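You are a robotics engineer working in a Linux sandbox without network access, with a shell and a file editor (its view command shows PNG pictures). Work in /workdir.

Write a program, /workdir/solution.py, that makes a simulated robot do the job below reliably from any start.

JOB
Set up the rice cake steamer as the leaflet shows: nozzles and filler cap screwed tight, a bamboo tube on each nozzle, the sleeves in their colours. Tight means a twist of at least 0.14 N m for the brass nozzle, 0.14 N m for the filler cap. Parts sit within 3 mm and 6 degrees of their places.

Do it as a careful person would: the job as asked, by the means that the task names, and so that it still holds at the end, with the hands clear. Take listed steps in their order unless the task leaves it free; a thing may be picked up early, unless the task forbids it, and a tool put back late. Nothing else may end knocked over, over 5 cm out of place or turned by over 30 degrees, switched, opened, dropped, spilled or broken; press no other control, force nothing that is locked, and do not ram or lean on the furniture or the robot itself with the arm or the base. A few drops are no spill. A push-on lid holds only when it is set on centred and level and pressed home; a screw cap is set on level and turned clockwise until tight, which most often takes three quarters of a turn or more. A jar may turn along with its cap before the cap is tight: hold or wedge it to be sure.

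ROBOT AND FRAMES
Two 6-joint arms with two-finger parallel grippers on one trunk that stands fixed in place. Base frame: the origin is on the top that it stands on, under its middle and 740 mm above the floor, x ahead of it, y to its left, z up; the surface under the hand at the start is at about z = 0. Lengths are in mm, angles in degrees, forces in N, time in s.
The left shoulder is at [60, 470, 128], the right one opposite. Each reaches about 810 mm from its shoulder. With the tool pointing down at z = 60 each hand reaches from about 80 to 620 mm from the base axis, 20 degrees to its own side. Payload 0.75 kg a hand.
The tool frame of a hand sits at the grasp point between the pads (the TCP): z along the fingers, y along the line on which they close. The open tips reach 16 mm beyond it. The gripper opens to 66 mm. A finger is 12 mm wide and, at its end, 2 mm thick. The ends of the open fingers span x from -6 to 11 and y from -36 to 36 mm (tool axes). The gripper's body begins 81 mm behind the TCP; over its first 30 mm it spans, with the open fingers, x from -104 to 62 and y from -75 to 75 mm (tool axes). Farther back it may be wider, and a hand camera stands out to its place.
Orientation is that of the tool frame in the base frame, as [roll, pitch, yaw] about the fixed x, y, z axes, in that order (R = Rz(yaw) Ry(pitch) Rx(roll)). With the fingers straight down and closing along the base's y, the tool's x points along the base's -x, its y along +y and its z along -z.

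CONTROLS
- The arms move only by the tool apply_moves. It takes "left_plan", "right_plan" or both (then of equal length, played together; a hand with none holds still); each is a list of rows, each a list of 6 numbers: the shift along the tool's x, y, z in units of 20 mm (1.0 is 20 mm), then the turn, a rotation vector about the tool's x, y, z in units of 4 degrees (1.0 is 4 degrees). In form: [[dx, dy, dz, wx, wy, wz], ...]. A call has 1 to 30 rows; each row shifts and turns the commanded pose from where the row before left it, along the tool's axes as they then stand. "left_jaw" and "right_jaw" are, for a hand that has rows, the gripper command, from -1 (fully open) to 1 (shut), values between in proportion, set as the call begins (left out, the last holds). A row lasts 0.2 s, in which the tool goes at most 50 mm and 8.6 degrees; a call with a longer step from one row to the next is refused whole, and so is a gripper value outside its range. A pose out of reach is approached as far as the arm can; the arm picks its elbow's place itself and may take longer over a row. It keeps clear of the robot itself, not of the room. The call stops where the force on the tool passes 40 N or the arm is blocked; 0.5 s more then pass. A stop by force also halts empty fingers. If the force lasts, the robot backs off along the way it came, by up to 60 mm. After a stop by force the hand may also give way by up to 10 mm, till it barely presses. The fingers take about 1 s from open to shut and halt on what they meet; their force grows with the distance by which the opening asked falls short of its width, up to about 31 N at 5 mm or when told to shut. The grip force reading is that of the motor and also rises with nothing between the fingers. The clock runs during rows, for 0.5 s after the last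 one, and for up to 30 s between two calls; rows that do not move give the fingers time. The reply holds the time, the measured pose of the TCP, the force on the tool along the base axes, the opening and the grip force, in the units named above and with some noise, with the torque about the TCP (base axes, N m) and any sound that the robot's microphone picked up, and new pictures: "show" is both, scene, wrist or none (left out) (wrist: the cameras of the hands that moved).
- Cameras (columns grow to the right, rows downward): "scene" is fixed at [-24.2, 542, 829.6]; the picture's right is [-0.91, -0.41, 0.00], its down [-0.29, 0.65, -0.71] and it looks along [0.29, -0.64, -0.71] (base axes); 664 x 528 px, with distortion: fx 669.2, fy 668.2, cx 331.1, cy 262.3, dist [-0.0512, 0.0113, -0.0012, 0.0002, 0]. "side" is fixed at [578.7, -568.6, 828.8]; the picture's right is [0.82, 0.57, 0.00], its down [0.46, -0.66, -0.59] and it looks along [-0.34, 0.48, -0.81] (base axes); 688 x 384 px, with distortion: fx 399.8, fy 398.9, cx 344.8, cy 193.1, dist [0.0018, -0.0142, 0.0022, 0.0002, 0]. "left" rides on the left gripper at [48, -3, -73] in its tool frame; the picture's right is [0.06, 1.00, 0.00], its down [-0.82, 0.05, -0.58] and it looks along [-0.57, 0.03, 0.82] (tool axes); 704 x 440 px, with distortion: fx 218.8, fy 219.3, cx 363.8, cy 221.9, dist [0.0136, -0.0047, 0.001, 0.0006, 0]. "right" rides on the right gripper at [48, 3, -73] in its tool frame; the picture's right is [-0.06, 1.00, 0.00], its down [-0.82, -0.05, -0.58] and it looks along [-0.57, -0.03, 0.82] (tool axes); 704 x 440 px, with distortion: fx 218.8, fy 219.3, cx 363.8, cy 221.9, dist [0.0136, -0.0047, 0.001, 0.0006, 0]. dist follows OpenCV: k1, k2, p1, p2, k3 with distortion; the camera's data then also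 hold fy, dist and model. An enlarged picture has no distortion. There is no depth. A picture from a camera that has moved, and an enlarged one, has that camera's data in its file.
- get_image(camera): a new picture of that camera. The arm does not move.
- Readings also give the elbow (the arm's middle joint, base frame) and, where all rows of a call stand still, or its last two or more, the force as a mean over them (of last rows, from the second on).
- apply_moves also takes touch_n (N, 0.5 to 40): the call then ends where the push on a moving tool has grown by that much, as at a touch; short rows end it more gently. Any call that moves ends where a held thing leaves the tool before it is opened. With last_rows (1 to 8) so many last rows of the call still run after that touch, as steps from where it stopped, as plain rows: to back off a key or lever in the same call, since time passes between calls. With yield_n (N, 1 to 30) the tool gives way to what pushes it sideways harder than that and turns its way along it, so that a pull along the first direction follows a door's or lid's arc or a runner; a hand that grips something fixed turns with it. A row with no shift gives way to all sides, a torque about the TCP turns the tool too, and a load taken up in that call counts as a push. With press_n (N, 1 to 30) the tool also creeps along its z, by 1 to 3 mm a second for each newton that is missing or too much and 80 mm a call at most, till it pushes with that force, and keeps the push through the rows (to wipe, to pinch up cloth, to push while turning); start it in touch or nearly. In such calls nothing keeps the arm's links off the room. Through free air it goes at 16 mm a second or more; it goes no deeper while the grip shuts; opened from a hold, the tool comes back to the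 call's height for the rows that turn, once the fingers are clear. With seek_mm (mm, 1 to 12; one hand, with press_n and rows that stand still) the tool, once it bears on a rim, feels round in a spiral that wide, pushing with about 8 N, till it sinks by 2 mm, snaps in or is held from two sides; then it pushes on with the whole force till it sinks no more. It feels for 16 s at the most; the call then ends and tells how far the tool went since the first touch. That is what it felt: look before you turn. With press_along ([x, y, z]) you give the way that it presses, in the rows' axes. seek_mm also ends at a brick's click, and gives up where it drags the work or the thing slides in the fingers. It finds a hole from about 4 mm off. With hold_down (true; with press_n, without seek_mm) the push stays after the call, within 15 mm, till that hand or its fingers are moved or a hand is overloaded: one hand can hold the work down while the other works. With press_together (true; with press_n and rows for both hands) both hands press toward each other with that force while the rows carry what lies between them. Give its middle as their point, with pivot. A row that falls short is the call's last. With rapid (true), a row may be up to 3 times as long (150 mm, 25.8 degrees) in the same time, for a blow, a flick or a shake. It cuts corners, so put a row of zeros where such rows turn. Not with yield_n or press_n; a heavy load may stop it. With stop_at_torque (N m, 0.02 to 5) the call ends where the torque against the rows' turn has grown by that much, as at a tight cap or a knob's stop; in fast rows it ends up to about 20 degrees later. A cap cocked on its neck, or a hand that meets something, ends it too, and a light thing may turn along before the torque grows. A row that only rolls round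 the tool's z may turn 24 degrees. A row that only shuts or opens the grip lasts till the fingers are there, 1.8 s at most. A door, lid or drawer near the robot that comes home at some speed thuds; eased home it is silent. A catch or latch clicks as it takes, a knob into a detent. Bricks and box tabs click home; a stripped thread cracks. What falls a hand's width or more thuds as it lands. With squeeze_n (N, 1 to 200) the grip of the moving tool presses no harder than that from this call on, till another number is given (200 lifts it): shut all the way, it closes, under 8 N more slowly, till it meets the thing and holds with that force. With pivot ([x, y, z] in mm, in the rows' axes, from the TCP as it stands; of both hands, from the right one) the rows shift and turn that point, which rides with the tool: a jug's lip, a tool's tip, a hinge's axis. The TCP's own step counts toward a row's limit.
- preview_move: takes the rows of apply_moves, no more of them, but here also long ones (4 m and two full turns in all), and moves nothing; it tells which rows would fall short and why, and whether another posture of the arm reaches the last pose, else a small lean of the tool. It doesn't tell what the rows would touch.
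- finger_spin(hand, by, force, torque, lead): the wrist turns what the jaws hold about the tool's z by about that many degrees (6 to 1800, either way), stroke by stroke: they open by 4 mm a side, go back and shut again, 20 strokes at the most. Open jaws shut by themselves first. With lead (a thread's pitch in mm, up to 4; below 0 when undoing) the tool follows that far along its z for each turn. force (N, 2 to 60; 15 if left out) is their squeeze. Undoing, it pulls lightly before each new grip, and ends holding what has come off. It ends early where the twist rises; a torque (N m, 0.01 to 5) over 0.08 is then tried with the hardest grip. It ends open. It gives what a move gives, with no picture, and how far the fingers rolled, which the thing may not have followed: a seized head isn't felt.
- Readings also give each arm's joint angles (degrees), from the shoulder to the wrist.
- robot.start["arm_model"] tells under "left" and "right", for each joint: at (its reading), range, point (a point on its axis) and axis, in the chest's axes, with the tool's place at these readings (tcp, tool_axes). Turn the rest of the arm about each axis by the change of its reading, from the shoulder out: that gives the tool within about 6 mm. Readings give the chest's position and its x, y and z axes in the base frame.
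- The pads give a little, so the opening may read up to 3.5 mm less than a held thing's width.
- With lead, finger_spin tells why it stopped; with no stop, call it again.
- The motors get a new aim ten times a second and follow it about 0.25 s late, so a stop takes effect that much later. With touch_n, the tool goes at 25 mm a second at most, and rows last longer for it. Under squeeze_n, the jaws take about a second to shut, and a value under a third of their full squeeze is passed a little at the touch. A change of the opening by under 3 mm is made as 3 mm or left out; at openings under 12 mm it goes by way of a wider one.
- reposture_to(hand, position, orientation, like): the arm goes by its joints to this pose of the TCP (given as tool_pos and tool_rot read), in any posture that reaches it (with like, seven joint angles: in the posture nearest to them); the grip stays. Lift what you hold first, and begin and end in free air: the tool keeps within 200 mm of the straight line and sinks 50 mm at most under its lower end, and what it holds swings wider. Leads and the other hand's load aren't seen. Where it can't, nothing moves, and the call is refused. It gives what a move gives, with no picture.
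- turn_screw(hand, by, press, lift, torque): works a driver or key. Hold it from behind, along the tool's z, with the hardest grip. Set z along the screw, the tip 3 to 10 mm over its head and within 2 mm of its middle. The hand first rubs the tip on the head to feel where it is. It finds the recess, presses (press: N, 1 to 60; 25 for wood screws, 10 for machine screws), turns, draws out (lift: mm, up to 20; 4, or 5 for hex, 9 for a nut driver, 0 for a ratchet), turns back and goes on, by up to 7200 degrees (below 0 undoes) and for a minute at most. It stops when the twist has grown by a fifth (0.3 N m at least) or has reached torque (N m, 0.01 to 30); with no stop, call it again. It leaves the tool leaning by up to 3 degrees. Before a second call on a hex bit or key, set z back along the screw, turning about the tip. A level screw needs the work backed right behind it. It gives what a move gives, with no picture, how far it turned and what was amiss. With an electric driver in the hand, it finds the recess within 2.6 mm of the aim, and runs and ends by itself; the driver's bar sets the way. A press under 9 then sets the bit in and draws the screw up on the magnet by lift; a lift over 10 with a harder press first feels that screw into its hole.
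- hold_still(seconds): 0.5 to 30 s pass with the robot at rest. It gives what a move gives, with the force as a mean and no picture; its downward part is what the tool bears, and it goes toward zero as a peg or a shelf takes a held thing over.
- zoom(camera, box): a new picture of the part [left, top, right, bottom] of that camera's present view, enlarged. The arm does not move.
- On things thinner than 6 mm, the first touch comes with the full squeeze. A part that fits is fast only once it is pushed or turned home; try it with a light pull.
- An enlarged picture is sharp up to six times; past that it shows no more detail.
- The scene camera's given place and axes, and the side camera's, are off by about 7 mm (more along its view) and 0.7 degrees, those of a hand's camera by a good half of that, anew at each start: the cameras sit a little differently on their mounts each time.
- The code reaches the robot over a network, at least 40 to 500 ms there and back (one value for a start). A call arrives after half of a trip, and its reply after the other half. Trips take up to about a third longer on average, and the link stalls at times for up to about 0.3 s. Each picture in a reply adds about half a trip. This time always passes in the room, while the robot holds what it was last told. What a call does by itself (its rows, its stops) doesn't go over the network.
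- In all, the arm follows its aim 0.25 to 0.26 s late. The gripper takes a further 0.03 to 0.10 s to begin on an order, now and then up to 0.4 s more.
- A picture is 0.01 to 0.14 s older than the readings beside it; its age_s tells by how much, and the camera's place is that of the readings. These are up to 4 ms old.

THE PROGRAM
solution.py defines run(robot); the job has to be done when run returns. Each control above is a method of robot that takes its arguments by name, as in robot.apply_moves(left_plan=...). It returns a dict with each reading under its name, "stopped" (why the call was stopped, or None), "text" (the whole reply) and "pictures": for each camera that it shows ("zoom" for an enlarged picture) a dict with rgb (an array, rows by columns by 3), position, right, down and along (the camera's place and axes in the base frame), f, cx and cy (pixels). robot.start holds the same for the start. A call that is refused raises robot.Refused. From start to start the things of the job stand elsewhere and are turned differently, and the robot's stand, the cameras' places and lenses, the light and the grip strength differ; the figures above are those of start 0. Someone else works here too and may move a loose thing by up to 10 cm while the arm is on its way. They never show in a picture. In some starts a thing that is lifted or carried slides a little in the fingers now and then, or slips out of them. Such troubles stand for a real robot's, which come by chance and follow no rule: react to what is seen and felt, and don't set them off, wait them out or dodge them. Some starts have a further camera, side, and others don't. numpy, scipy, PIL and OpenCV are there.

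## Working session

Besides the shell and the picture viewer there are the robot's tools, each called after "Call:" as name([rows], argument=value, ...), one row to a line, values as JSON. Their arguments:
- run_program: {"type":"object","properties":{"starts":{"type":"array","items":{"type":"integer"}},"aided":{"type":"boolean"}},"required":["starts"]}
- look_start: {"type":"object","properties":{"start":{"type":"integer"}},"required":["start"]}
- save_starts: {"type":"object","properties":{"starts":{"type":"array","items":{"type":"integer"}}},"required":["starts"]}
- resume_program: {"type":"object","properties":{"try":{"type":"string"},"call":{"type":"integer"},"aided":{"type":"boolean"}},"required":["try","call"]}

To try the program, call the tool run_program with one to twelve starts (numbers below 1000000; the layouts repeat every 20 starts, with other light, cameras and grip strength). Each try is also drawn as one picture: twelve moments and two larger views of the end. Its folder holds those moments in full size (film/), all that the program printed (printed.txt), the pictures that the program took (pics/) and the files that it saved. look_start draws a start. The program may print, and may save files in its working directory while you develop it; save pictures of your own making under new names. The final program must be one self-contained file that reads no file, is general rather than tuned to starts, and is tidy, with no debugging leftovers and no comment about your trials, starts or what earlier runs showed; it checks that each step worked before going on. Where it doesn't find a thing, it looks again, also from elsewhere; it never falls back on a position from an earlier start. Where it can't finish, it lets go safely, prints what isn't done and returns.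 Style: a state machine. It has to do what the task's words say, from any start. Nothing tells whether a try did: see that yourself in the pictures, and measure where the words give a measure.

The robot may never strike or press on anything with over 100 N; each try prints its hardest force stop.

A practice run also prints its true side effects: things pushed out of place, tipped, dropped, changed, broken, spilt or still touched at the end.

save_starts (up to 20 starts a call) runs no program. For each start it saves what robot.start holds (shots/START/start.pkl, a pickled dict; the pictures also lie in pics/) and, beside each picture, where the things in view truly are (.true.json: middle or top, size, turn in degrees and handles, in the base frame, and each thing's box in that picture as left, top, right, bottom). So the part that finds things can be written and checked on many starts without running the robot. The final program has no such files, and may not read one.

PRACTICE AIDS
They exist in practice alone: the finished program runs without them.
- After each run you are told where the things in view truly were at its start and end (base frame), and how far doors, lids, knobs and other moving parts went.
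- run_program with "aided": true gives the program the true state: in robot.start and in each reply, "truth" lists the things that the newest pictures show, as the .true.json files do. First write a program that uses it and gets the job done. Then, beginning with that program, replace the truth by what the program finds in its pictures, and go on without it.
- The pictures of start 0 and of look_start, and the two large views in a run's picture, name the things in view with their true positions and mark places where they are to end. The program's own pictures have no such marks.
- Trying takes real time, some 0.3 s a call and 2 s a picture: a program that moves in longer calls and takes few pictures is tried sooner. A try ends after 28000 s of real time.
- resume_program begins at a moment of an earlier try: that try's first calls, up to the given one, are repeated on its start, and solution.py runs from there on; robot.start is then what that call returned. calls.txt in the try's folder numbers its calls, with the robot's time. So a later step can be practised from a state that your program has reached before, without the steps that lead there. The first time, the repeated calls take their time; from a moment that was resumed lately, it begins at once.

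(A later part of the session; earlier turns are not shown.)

View /workdir/v/a.png

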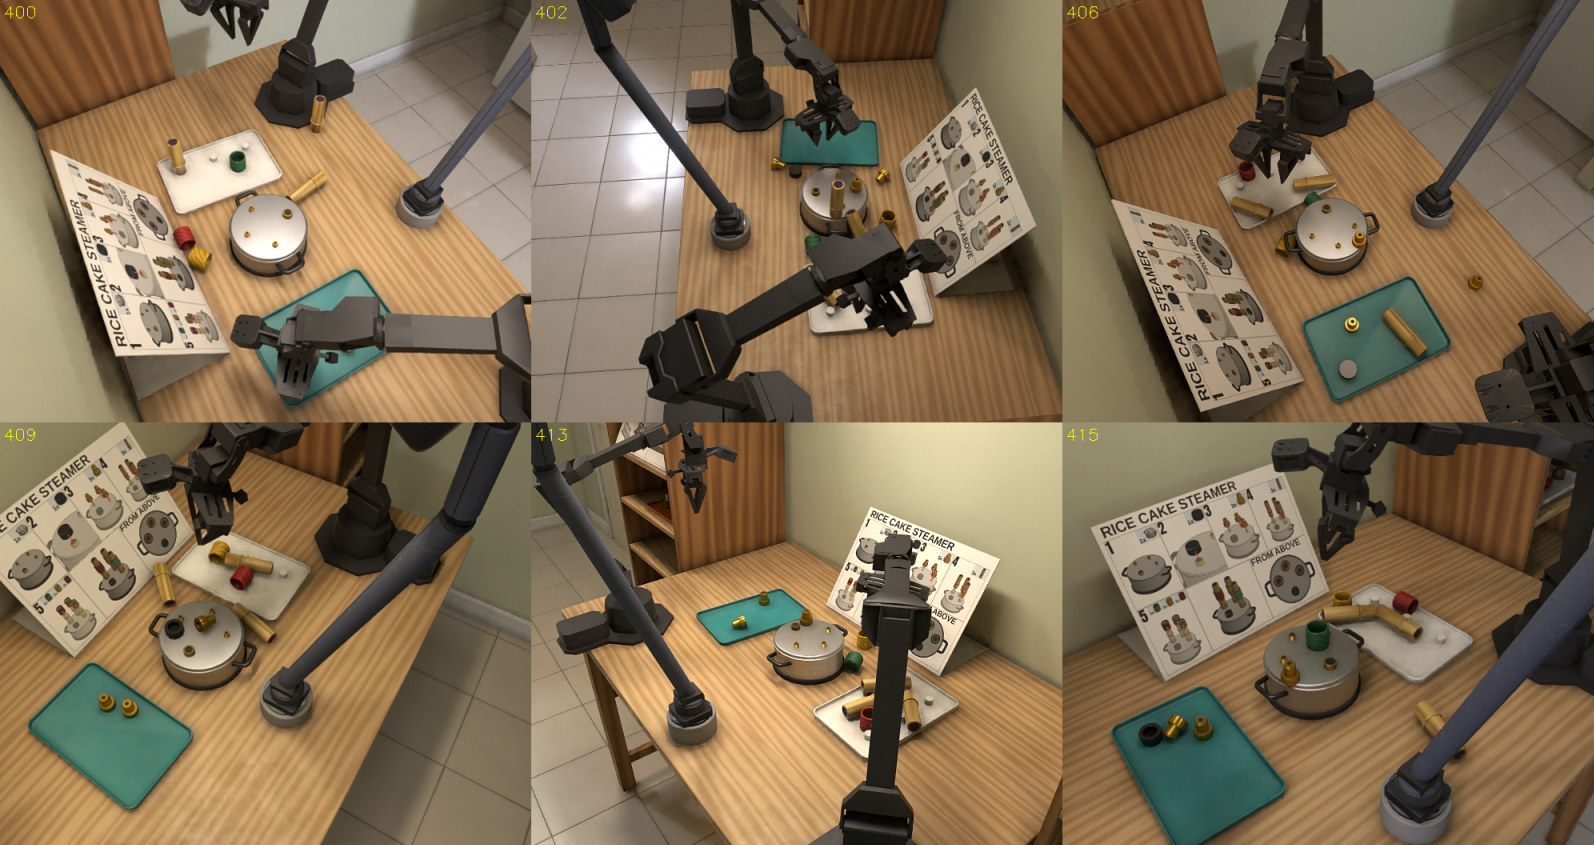

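```bash
cd /workdir; wc -l src/*.py; ls dev
```

```text
  143 src/10_geometry.py
  306 src/20_fit.py
   67 src/30_shapes.py
  277 src/40_arm.py
  203 src/50_scene.py
  288 src/60_eyes.py
  255 src/70_hands.py
  296 src/80_job.py
 1835 total
__pycache__
armdata.pkl
base.py
bfits.pkl
core.py
dbg.py
dims.py
driver.py
dv.py
ed.py
fingers.pkl
fit.py
fita.py
fitb.py
fr.py
fr2.py
kin.py
lag.py
lag2.py
lag3.py
layouts.py
leaf0.py
leaf1.py
plot.py
rows.pkl
shapes.py
src023
src024
sv.py
t1.py
t2.py
t3.py
t4.py
t5.py
t6.py
tune.py
vis.py
xp.py
xp2.py
xp_drop.py
xp_glide.py
```

```bash
cd /workdir; cat src/00* src/10_geometry.py src/20_fit.py 2>/dev/null
```

```text
"""Sets up the rice cake steamer: filler cap, nozzles, tubes, sleeves.

Lengths are in mm and angles in radians. A pose is a 4 x 4 matrix, in the base frame unless said otherwise.
"""
import itertools
from contextlib import suppress
from dataclasses import dataclass

import cv2
import numpy as np

DEG = np.pi / 180
UP = np.array([0.0, 0.0, 1.0])


class Setback(Exception):
    """A step did not work; it may be tried again."""


class Blocked(Setback):
    """A move ended at the force limit."""


# ---------------------------------------------------------------- geometry

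def turn(vector):
    """Rotation matrix of a rotation vector."""
    return cv2.Rodrigues(np.asarray(vector, float))[0]


def turn_of(matrix):
    """Rotation vector of a rotation matrix or pose."""
    return cv2.Rodrigues(np.ascontiguousarray(matrix[:3, :3]))[0].ravel()


def about_y(angle):
    c, s = np.cos(angle), np.sin(angle)
    return np.array([[c, 0, s], [0, 1, 0], [-s, 0, c]])


def about_z(angle):
    c, s = np.cos(angle), np.sin(angle)
    return np.array([[c, -s, 0], [s, c, 0], [0, 0, 1]])


def pose(rotation=None, position=(0, 0, 0)):
    result = np.eye(4)
    result[:3, 3] = position
    if rotation is not None:
        result[:3, :3] = rotation
    return result


def shift(*position):
    return pose(None, position)


def inverse(frame):
    return pose(frame[:3, :3].T, -frame[:3, :3].T @ frame[:3, 3])


def place(frame, points):
    """Points given in a frame, expressed in that frame's parent."""
    return np.asarray(points, float) @ frame[:3, :3].T + frame[:3, 3]


def nudge(twist, pivot=(0, 0, 0)):
    """The pose that turns by twist[:3] about the pivot and shifts by twist[3:]."""
    rotation = turn(twist[:3])
    return pose(rotation, twist[3:] + pivot - rotation @ pivot)


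def twist_of(frame, pivot=(0, 0, 0)):
    return np.r_[turn_of(frame), place(frame, pivot) - pivot]


def unit(vectors):
    return vectors / (np.linalg.norm(vectors, axis=-1, keepdims=True) + 1e-12)


def upright(frame):
    """The nearest pose whose z points straight up."""
    return pose(about_z(heading(frame)), frame[:3, 3])


def aligned(frame, like):
    """The frame, spun about its own z to come nearest to the other."""
    return frame @ pose(about_z(heading(inverse(frame) @ like)))


def heading(frame):
    return np.arctan2(frame[1, 0] - frame[0, 1], frame[0, 0] + frame[1, 1])


def tilt(frame):
    return np.arccos(np.clip(frame[2, 2], -1, 1))


def pointing(azimuth, lean=0.0):
    """Tool orientation: fingers down, leaning toward the azimuth, camera on the other side."""
    return about_z(azimuth) @ about_y(-lean) @ np.diag([-1.0, 1.0, -1.0])


# ---------------------------------------------------------------- arm kinematics

UPPER_ARM = np.array([59.55, 0.0, 300.0])
FOREARM = 300.0
HAND = 199.7
JOINT_LOW = np.array([-172, -100, 20, -150, 12, -172]) * DEG
JOINT_HIGH = np.array([172, 68, 172, 150, 123, 172]) * DEG


def chain(shoulder, joints):
    """Tool pose, and a point on and the direction of each joint's axis."""
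    waist = about_z(joints[0])
    forearm = waist @ about_y(joints[1] + joints[2])
    rolled = forearm @ about_z(joints[3])
    hand = rolled @ about_y(joints[4]) @ about_z(joints[5])
    elbow = shoulder + waist @ about_y(joints[1]) @ UPPER_ARM
    wrist = elbow + forearm[:, 2] * FOREARM
    points = np.array([shoulder, shoulder, elbow, wrist, wrist, wrist])
    axes = np.array([UP, waist[:, 1], waist[:, 1], forearm[:, 2], rolled[:, 1], hand[:, 2]])
    return pose(hand, wrist + hand[:, 2] * HAND), points, axes


def joints_for(shoulder, tool):
    """Elbow-up joint angles for a tool pose; stretched toward it where it is too far."""
    wrist = tool[:3, 3] - tool[:3, 2] * HAND - shoulder
    upper, crank = np.linalg.norm(UPPER_ARM), np.arctan2(UPPER_ARM[0], UPPER_ARM[2])
    bend = np.arccos(np.clip((wrist @ wrist - upper ** 2 - FOREARM ** 2) / (2 * upper * FOREARM), -1, 1))
    waist = np.arctan2(wrist[1], wrist[0])
    pitch = (np.arctan2(np.hypot(*wrist[:2]), wrist[2])
             - np.arctan2(FOREARM * np.sin(bend), upper + FOREARM * np.cos(bend)))
    hand = (about_z(waist) @ about_y(pitch + bend)).T @ tool[:3, :3]
    return np.array([waist, pitch - crank, bend + crank, np.arctan2(hand[1, 2], hand[0, 2]),
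                     tilt(hand), np.arctan2(hand[2, 1], -hand[2, 0])])


def strain(joints):
    """How awkward a posture is: stretched, folded, or with the wrist twisted or near its ends."""
    bend, roll, wrist, spin = np.degrees(joints[2:])
    return (max(0, (62 - bend) / 18) ** 2 + max(0, (bend - 150) / 15) ** 2 + (roll / 70) ** 2
            + max(0, (35 - wrist) / 12) ** 2 + max(0, (wrist - 112) / 10) ** 2 + (spin / 150) ** 2)
# ---------------------------------------------------------------- pictures and outline fitting

# Kinds of edge: the colour direction in which the inner side differs from the outer one.
ANY, BRASS, BORE, DARK, RICE = range(5)
EDGE_COLOURS = unit(np.array([(0, 0, 0), (.45, .15, -.88), (-.8, -.6, 0), (-1, -1, -1), (-.7, -.7, 0)], np.float32))


class View:
    """An undistorted picture with its camera's pose."""

    def __init__(self, picture):
        self.f, self.middle = picture["f"], np.array([picture["cx"], picture["cy"]])
        rgb = picture["rgb"]
        if picture.get("dist") is not None:
            ideal = np.array([[self.f, 0, picture["cx"]], [0, self.f, picture["cy"]], [0, 0, 1]])
            real = ideal.copy()
            real[1, 1] = picture["fy"]
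            rgb = cv2.undistort(rgb, real, np.array(picture["dist"]), None, ideal)
        self.image = rgb.astype(np.float32)
        self.size = np.array(rgb.shape[1::-1])
        u, _, v = np.linalg.svd(np.array([picture["right"], picture["down"], picture["along"]]).T)
        self.pose = pose(u @ v, picture["position"])
        self.masked = np.zeros(rgb.shape[:2], np.uint8)
        self.joints = None
        self.maps = {}

    def pixels(self, local):
        return self.middle + self.f * local[..., :2] / np.maximum(local[..., 2:], 1.0)

    def project(self, points):
        return self.pixels(place(inverse(self.pose), points))

    def rays(self, pixels):
        flat = (np.asarray(pixels, float) - self.middle) / self.f
        return np.concatenate([flat, np.ones(flat.shape[:-1] + (1,))], -1) @ self.pose[:3, :3].T

    def at_height(self, pixels, z):
        rays = self.rays(pixels)
        return self.pose[:3, 3] + rays * (z - self.pose[2, 3]) / np.minimum(rays[..., 2:], -1e-3)

    def shows(self, pixels):
        inside = ((pixels > 3) & (pixels < self.size - 4)).all(-1)
        column, row = np.moveaxis(np.clip(pixels, 0, self.size - 1).astype(int), -1, 0)
        return inside & (self.masked[row, column] == 0)

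    def colours(self, pixels):
        grid = pixels.astype(np.float32).reshape(len(pixels), -1, 2)
        found = cv2.remap(self.image, grid, None, cv2.INTER_LINEAR, borderMode=cv2.BORDER_REPLICATE)
        return found.reshape(pixels.shape[:-1] + (3,))

    def mask(self, points, margin):
        """Leaves the hull of these points out of all fits."""
        hull = cv2.convexHull(np.clip(self.project(points), -2e4, 2e4).astype(np.int32))
        cv2.fillConvexPoly(self.masked, hull, 1)
        cv2.polylines(self.masked, [hull], True, 1, int(2 * margin) + 1)


class Solid:
    """Body of revolution. Its profile of (r, z[, kind of a visible crease]) runs over the top, outward and down."""

    def __init__(self, profile, kind=ANY, hollow=0.0):
        self.rz = np.array([point[:2] for point in profile], float)
        self.creases = [point[2] if len(point) > 2 else None for point in profile]
        self.kind, self.hollow = kind, hollow
        steps = np.diff(self.rz, axis=0)
        self.lengths, self.along = np.linalg.norm(steps, axis=1), unit(steps)
        self.normals = self.along[:, ::-1] * [-1, 1]
        self.radius, self.low, self.high = self.rz[:, 0].max(), self.rz[:, 1].min(), self.rz[:, 1].max()
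        wall = [i for i in range(self.rz[:, 1].argmax(), len(steps)) if steps[i, 1] < 0]
        self.wall = np.array([self.rz[i + j] + [0, 2e-3 * j - 1e-3] for i in wall for j in (0, 1)])[::-1]

    def contains(self, points, margin):
        r, z = np.hypot(points[..., 0], points[..., 1]), points[..., 2]
        within = r < np.interp(z, self.wall[:, 1], self.wall[:, 0]) + margin
        if self.hollow:
            within &= r > self.hollow - margin
        return within & (z > self.low - margin) & (z < self.high + margin)

    def hides(self, points, eye, margin):
        """Which of the points it screens from the eye (all in its own frame)."""
        rays = unit(eye - points)
        a, b = (rays[:, :2] ** 2).sum(1) + 1e-9, (points[:, :2] * rays[:, :2]).sum(1)
        root = b * b - a * ((points[:, :2] ** 2).sum(1) - (self.radius + max(margin, 0)) ** 2)
        half = np.sqrt(np.maximum(root, 0))
        ends = np.array([self.low - margin, self.high + margin])
        levels = (ends - points[:, 2:]) / np.where(abs(rays[:, 2:]) < 1e-6, 1e-6, rays[:, 2:])
        near = np.maximum(np.maximum((-b - half) / a, levels.min(1)), 1.0)
        far = np.minimum(np.minimum((half - b) / a, levels.max(1)), np.linalg.norm(eye - points, axis=1))
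        crossed = (root > 0) & (far > near)
        spans = near[crossed, None] + (far - near)[crossed, None] * np.linspace(0.02, 0.98, 20)
        crossed[crossed] = self.contains(points[crossed, None] + spans[..., None] * rays[crossed, None], margin).any(1)
        return crossed

    def edges(self, eye, step):
        """Points, tangents, outward directions and kinds of the edges that face the eye."""
        found = []
        away, bearing = max(np.hypot(*eye[:2]), 1e-6), np.arctan2(eye[1], eye[0])
        for i in range(1, len(self.rz) - 1):
            r, z = self.rz[i]
            count = int(np.clip(2 * np.pi * r / step, 14, 110))
            out = circle(count, bearing + np.pi / count)
            before, after = (n[0] * (out @ eye - r) + n[1] * (eye[2] - z) > 0 for n in self.normals[i - 1:i + 1])
            rim = (before != after) & (self.along[i] @ self.normals[i - 1] < -1e-6)
            cases = [(rim, self.normals[i - 1] + self.normals[i], self.kind)]
            if self.creases[i] is not None:
                cases.append((before & after, self.along[i - 1] + self.along[i], self.creases[i]))
            for chosen, outward, kind in cases:
                u = out[chosen]
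                found.append((u * r + UP * z, u[:, [1, 0, 2]] * [-1, 1, 0], u * outward[0] + UP * outward[1],
                              np.full(len(u), kind)))
        for (r, z), (nr, nz), along, length in zip(self.rz, self.normals, self.along, self.lengths):
            grazing = (nr * r + nz * (z - eye[2])) / (max(nr, 0.5) * away)
            if nr < 0.5 or length < 0.6 * step or abs(grazing) > 0.97:
                continue
            count = int(max(1, length / step * away / np.hypot(away, eye[2] - z)))
            rz = [r, z] + np.outer((np.arange(count) + 0.5) / count * length, along)
            for side in (1, -1):
                u = circle(1, bearing + side * np.arccos(grazing)).repeat(count, 0)
                found.append((u * rz[:, :1] + UP * rz[:, 1:], u * along[0] + UP * along[1], u * nr + UP * nz,
                              np.full(count, self.kind)))
        return [np.concatenate(column) for column in zip(*found)]


class Wire:
    """Straight dark edges, each given by its two ends and its outward direction."""

    def __init__(self, lines):
        share = np.linspace(0.1, 0.9, 9)[:, None]
        start, end, outward = (np.array(column, float)[:, None] for column in zip(*lines))
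        arrays = np.broadcast_arrays(start + (end - start) * share, unit(end - start), outward)
        self.samples = [array.reshape(-1, 3) for array in arrays] + [np.full(len(lines) * len(share), DARK)]

    def edges(self, eye, step):
        return self.samples

    def hides(self, points, eye, margin):
        return np.zeros(len(points), bool)


def circle(count, phase=0.0):
    angles = phase + np.arange(count) * 2 * np.pi / count
    return np.stack([np.cos(angles), np.sin(angles), np.zeros(count)], 1)


@dataclass
class Fit:
    """A body's pose as a picture shows it; marks rate the edge samples from 0 to 1."""
    pose: np.ndarray
    marks: np.ndarray
    points: np.ndarray
    information: np.ndarray = None

    @property
    def score(self):
        return self.marks.sum() / max(len(self.marks), 20)


def outline(view, body, frame, others=(), spacing=5.0):
    """Visible edge samples of a body, a list of (shape, offset). Others, of (shape, pose), may hide some."""
    local = inverse(view.pose) @ frame
    eye = inverse(local)[:3, 3]
    found = []
    for shape, offset in body:
        points, *rest = shape.edges(eye - offset, spacing * np.linalg.norm(eye - offset) / view.f)
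        found.append((points + offset, *rest))
    points, tangents, outward, kinds = (np.concatenate(column) for column in zip(*found))
    seen = view.shows(view.pixels(place(local, points))) & (place(local, points)[:, 2] > 15)
    for shape, offset in body:
        seen[seen] = ~shape.hides(points[seen] - offset, eye - offset, -0.4)
    for shape, other in others:
        into = inverse(other) @ frame
        seen[seen] = ~shape.hides(place(into, points[seen]), place(into, eye), 1.0)
    points = points[seen]
    pixels, ahead, beside = (view.pixels(place(local, points + 0.01 * way))
                             for way in (0, tangents[seen], outward[seen]))
    normals = unit(ahead - pixels)[:, ::-1] * [1, -1]
    normals *= np.where((normals * (beside - pixels)).sum(1) < 0, -1, 1)[:, None]
    return points, pixels, normals, kinds[seen]


def edge_strength(contrast, brightness):
    return np.tanh(contrast / (4 + 0.14 * brightness))


def nearest_edges(view, pixels, normals, kinds, reach):
    """Offset along each normal of the likeliest edge within reach, and its strength."""
    step, width = (0.5, 1.0) if reach <= 5 else (1.0, 1.5)
    offsets = np.arange(-reach - step, reach + 1.5 * step, step)
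    across = (normals[:, ::-1] * [-1, 1])[:, None]
    inner, outer = (sum(view.colours(pixels[:, None] + normals[:, None] * (offsets[:, None] + side) + k * across)
                        for k in (-1.5, 0, 1.5)) / 3 for side in (-width, width))
    contrast = np.where((kinds == ANY)[:, None], np.linalg.norm(inner - outer, axis=2),
                        np.maximum(((inner - outer) * EDGE_COLOURS[kinds][:, None]).sum(2), 0))
    strength = edge_strength(contrast, (inner + outer).mean(2) / 2)
    peaks = (contrast[:, 1:-1] >= contrast[:, :-2]) & (contrast[:, 1:-1] > contrast[:, 2:])
    merit = (strength + 0.15 * contrast / (contrast.max(1, keepdims=True) + 1e-6))[:, 1:-1]
    merit = merit * peaks * np.exp(-0.5 * (offsets[1:-1] / reach) ** 2)
    rows, best = np.arange(len(pixels)), merit.argmax(1) + 1
    a, b, c = (contrast[rows, best + k] for k in (-1, 0, 1))
    fraction = np.clip(0.5 * (a - c) / np.minimum(a - 2 * b + c, -1e-6), -1, 1)
    return offsets[best] + step * fraction, np.where(merit.max(1) > 0, strength[rows, best], 0)


def refine(view, body, guess, sigma, others=(), pivot=(0, 0, 0), reaches=(8, 5, 3, 2, 2)):
    """Fits a body's outline. Sigma: how far it may turn about the pivot and shift, along its own axes."""
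    frame, stiffness = guess, np.diag(1 / np.asarray(sigma, float) ** 2)
    grain = max(1.0, 0.28 * view.f / np.linalg.norm(place(guess, pivot) - view.pose[:3, 3]))
    for reach in np.multiply(reaches, grain):
        points, pixels, normals, kinds = outline(view, body, frame, others)
        if len(points) < 10:
            return Fit(frame, np.zeros(len(points)), points)
        offsets, strengths = nearest_edges(view, pixels, normals, kinds, reach)
        targets, scale = pixels + normals * offsets[:, None], max(0.5, reach / 4)
        for _ in range(4):
            local = inverse(view.pose) @ frame
            seen = place(local, points)
            errors = ((view.pixels(seen) - targets) * normals).sum(1)
            slopes = np.c_[normals, -(normals * seen[:, :2]).sum(1) / seen[:, 2]] * (view.f / seen[:, 2:])
            slopes = slopes @ local[:3, :3]
            jacobian = np.c_[np.cross(points - pivot, slopes), slopes]
            weights = (strengths / (1 + (errors / scale) ** 2) / (2 * scale)) ** 2
            information = jacobian.T @ (jacobian * weights[:, None])
            pull = jacobian.T @ (weights * errors) + stiffness @ twist_of(inverse(guess) @ frame, pivot)
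            frame = frame @ nudge(-np.linalg.solve(information + stiffness, pull), pivot)
    return Fit(frame, strengths / (1 + (errors / (1.2 * grain)) ** 4), points, information)


def edge_map(view, kind, sector):
    """Where the picture has edges of a kind whose normal lies in a 30 degree sector, at a third of its size."""
    if not view.maps:
        smooth = cv2.GaussianBlur(view.image, (0, 0), 1.2)
        view.maps["slopes"] = [cv2.Sobel(smooth, -1, *order, scale=0.28) for order in ((1, 0), (0, 1))]
        view.maps["brightness"] = smooth.mean(2)
    if (kind, sector) not in view.maps:
        dx, dy = view.maps["slopes"]
        c, s = float(np.cos(sector * 30 * DEG)), float(np.sin(sector * 30 * DEG))
        across, along = -(dx * c + dy * s), dx * s - dy * c
        if kind == ANY:
            contrast = np.sqrt((across * across).sum(2)) - 1.5 * np.sqrt((along * along).sum(2))
        else:
            contrast = across @ EDGE_COLOURS[kind] - 1.5 * abs(along @ EDGE_COLOURS[kind])
        strength = edge_strength(np.maximum(contrast, 0), view.maps["brightness"]).astype(np.float32) ** 2
        strength = cv2.GaussianBlur(cv2.dilate(strength, np.ones((3, 3))), (0, 0), 1.5)
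        view.maps[kind, sector] = np.where(view.masked, 0.15, strength)[::3, ::3].astype(np.float32)
    return view.maps[kind, sector]


def peaks_of(votes, count, window=5):
    """The highest local maxima of a map, as (value, column, row)."""
    tops = np.where(votes == cv2.dilate(votes, np.ones((window, window))), votes, -np.inf)
    best = np.argsort(-tops, axis=None)[:count]
    return [(tops.flat[i], i % votes.shape[1], i // votes.shape[1]) for i in best if np.isfinite(tops.flat[i])]


def slides(view, body, frame, others, reach, axes, count):
    """The poses, up to reach from the frame along two axes, where a body's outline matches best, after their votes."""
    points, _, normals, kinds = outline(view, body, frame, others, spacing=7.0)
    if len(points) < 12:
        return []
    local = place(inverse(view.pose) @ frame, points)
    ticks = np.linspace(-reach, reach, 2 * int(reach * view.f / local[:, 2].mean() / 3) + 3)
    shifts = ticks[None, :, None] * axes[0] + ticks[:, None, None] * axes[1]
    cells = (view.pixels(local + (shifts @ view.pose[:3, :3])[:, :, None]) / 3).astype(np.float32)
    sectors = np.round(np.arctan2(normals[:, 1], normals[:, 0]) / (30 * DEG)).astype(int)
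    sectors %= np.where(kinds == ANY, 6, 12)
    votes = np.zeros(cells.shape[:2], np.float32)
    for kind, sector in set(zip(kinds, sectors)):
        chosen = cells[:, :, (kinds == kind) & (sectors == sector)]
        votes += cv2.remap(edge_map(view, kind, sector), chosen.reshape(len(ticks), -1, 2), None, cv2.INTER_LINEAR,
                           borderValue=0.15).reshape(chosen.shape[:3]).sum(2)
    return [(vote / max(len(points), 20), shift(*shifts[row, column]) @ frame)
            for vote, column, row in peaks_of(votes, count)]


def matches(view, body, guesses, sigma, reach, others=(), pivot=(0, 0, 0), level=True, count=3):
    """Fits within reach (mm) of the guesses, best first: at the same height if level, else at the same distance."""
    candidates, starts = [], []
    for guess in guesses:
        sightline = unit(place(guess, pivot) - view.pose[:3, 3])
        sideways = unit(np.cross(sightline, view.pose[:3, 1]))
        axes = np.eye(3) if level else (sideways, np.cross(sightline, sideways))
        candidates += slides(view, body, guess, others, reach, axes, count)
    for _, frame in sorted(candidates, key=lambda candidate: -candidate[0]):
        if len(starts) < count and all((abs(frame - other) * [60, 60, 60, 1]).max() > 3 for other in starts):
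            starts.append(frame)
    fits = [refine(view, body, frame, sigma, others, pivot, (12, 8, 5, 3, 2, 2)) for frame in starts]
    return sorted(fits, key=lambda fit: -fit.score)


def best_of(fits):
    return max(fits, key=lambda fit: fit.score, default=Fit(np.eye(4), np.zeros(0), np.zeros((0, 3))))


def locate(*arguments, **options):
    return best_of(matches(*arguments, **options))


def colour_of(view, shape, frame, others=()):
    """The middling colour of what shows of a solid."""
    inside = np.concatenate([circle(12) * (r - 2) + UP * z for z in np.linspace(2, shape.high - 2, 6)
                             for r in [np.interp(z, shape.wall[:, 1], shape.wall[:, 0])]])
    points = place(frame, inside)
    seen = view.shows(view.project(points))
    for other, at in others:
        seen &= ~other.hides(place(inverse(at), points), place(inverse(at), view.pose[:3, 3]), 1.0)
    return np.median(view.colours(view.project(points[seen])), axis=0) if seen.any() else np.ones(3)
```

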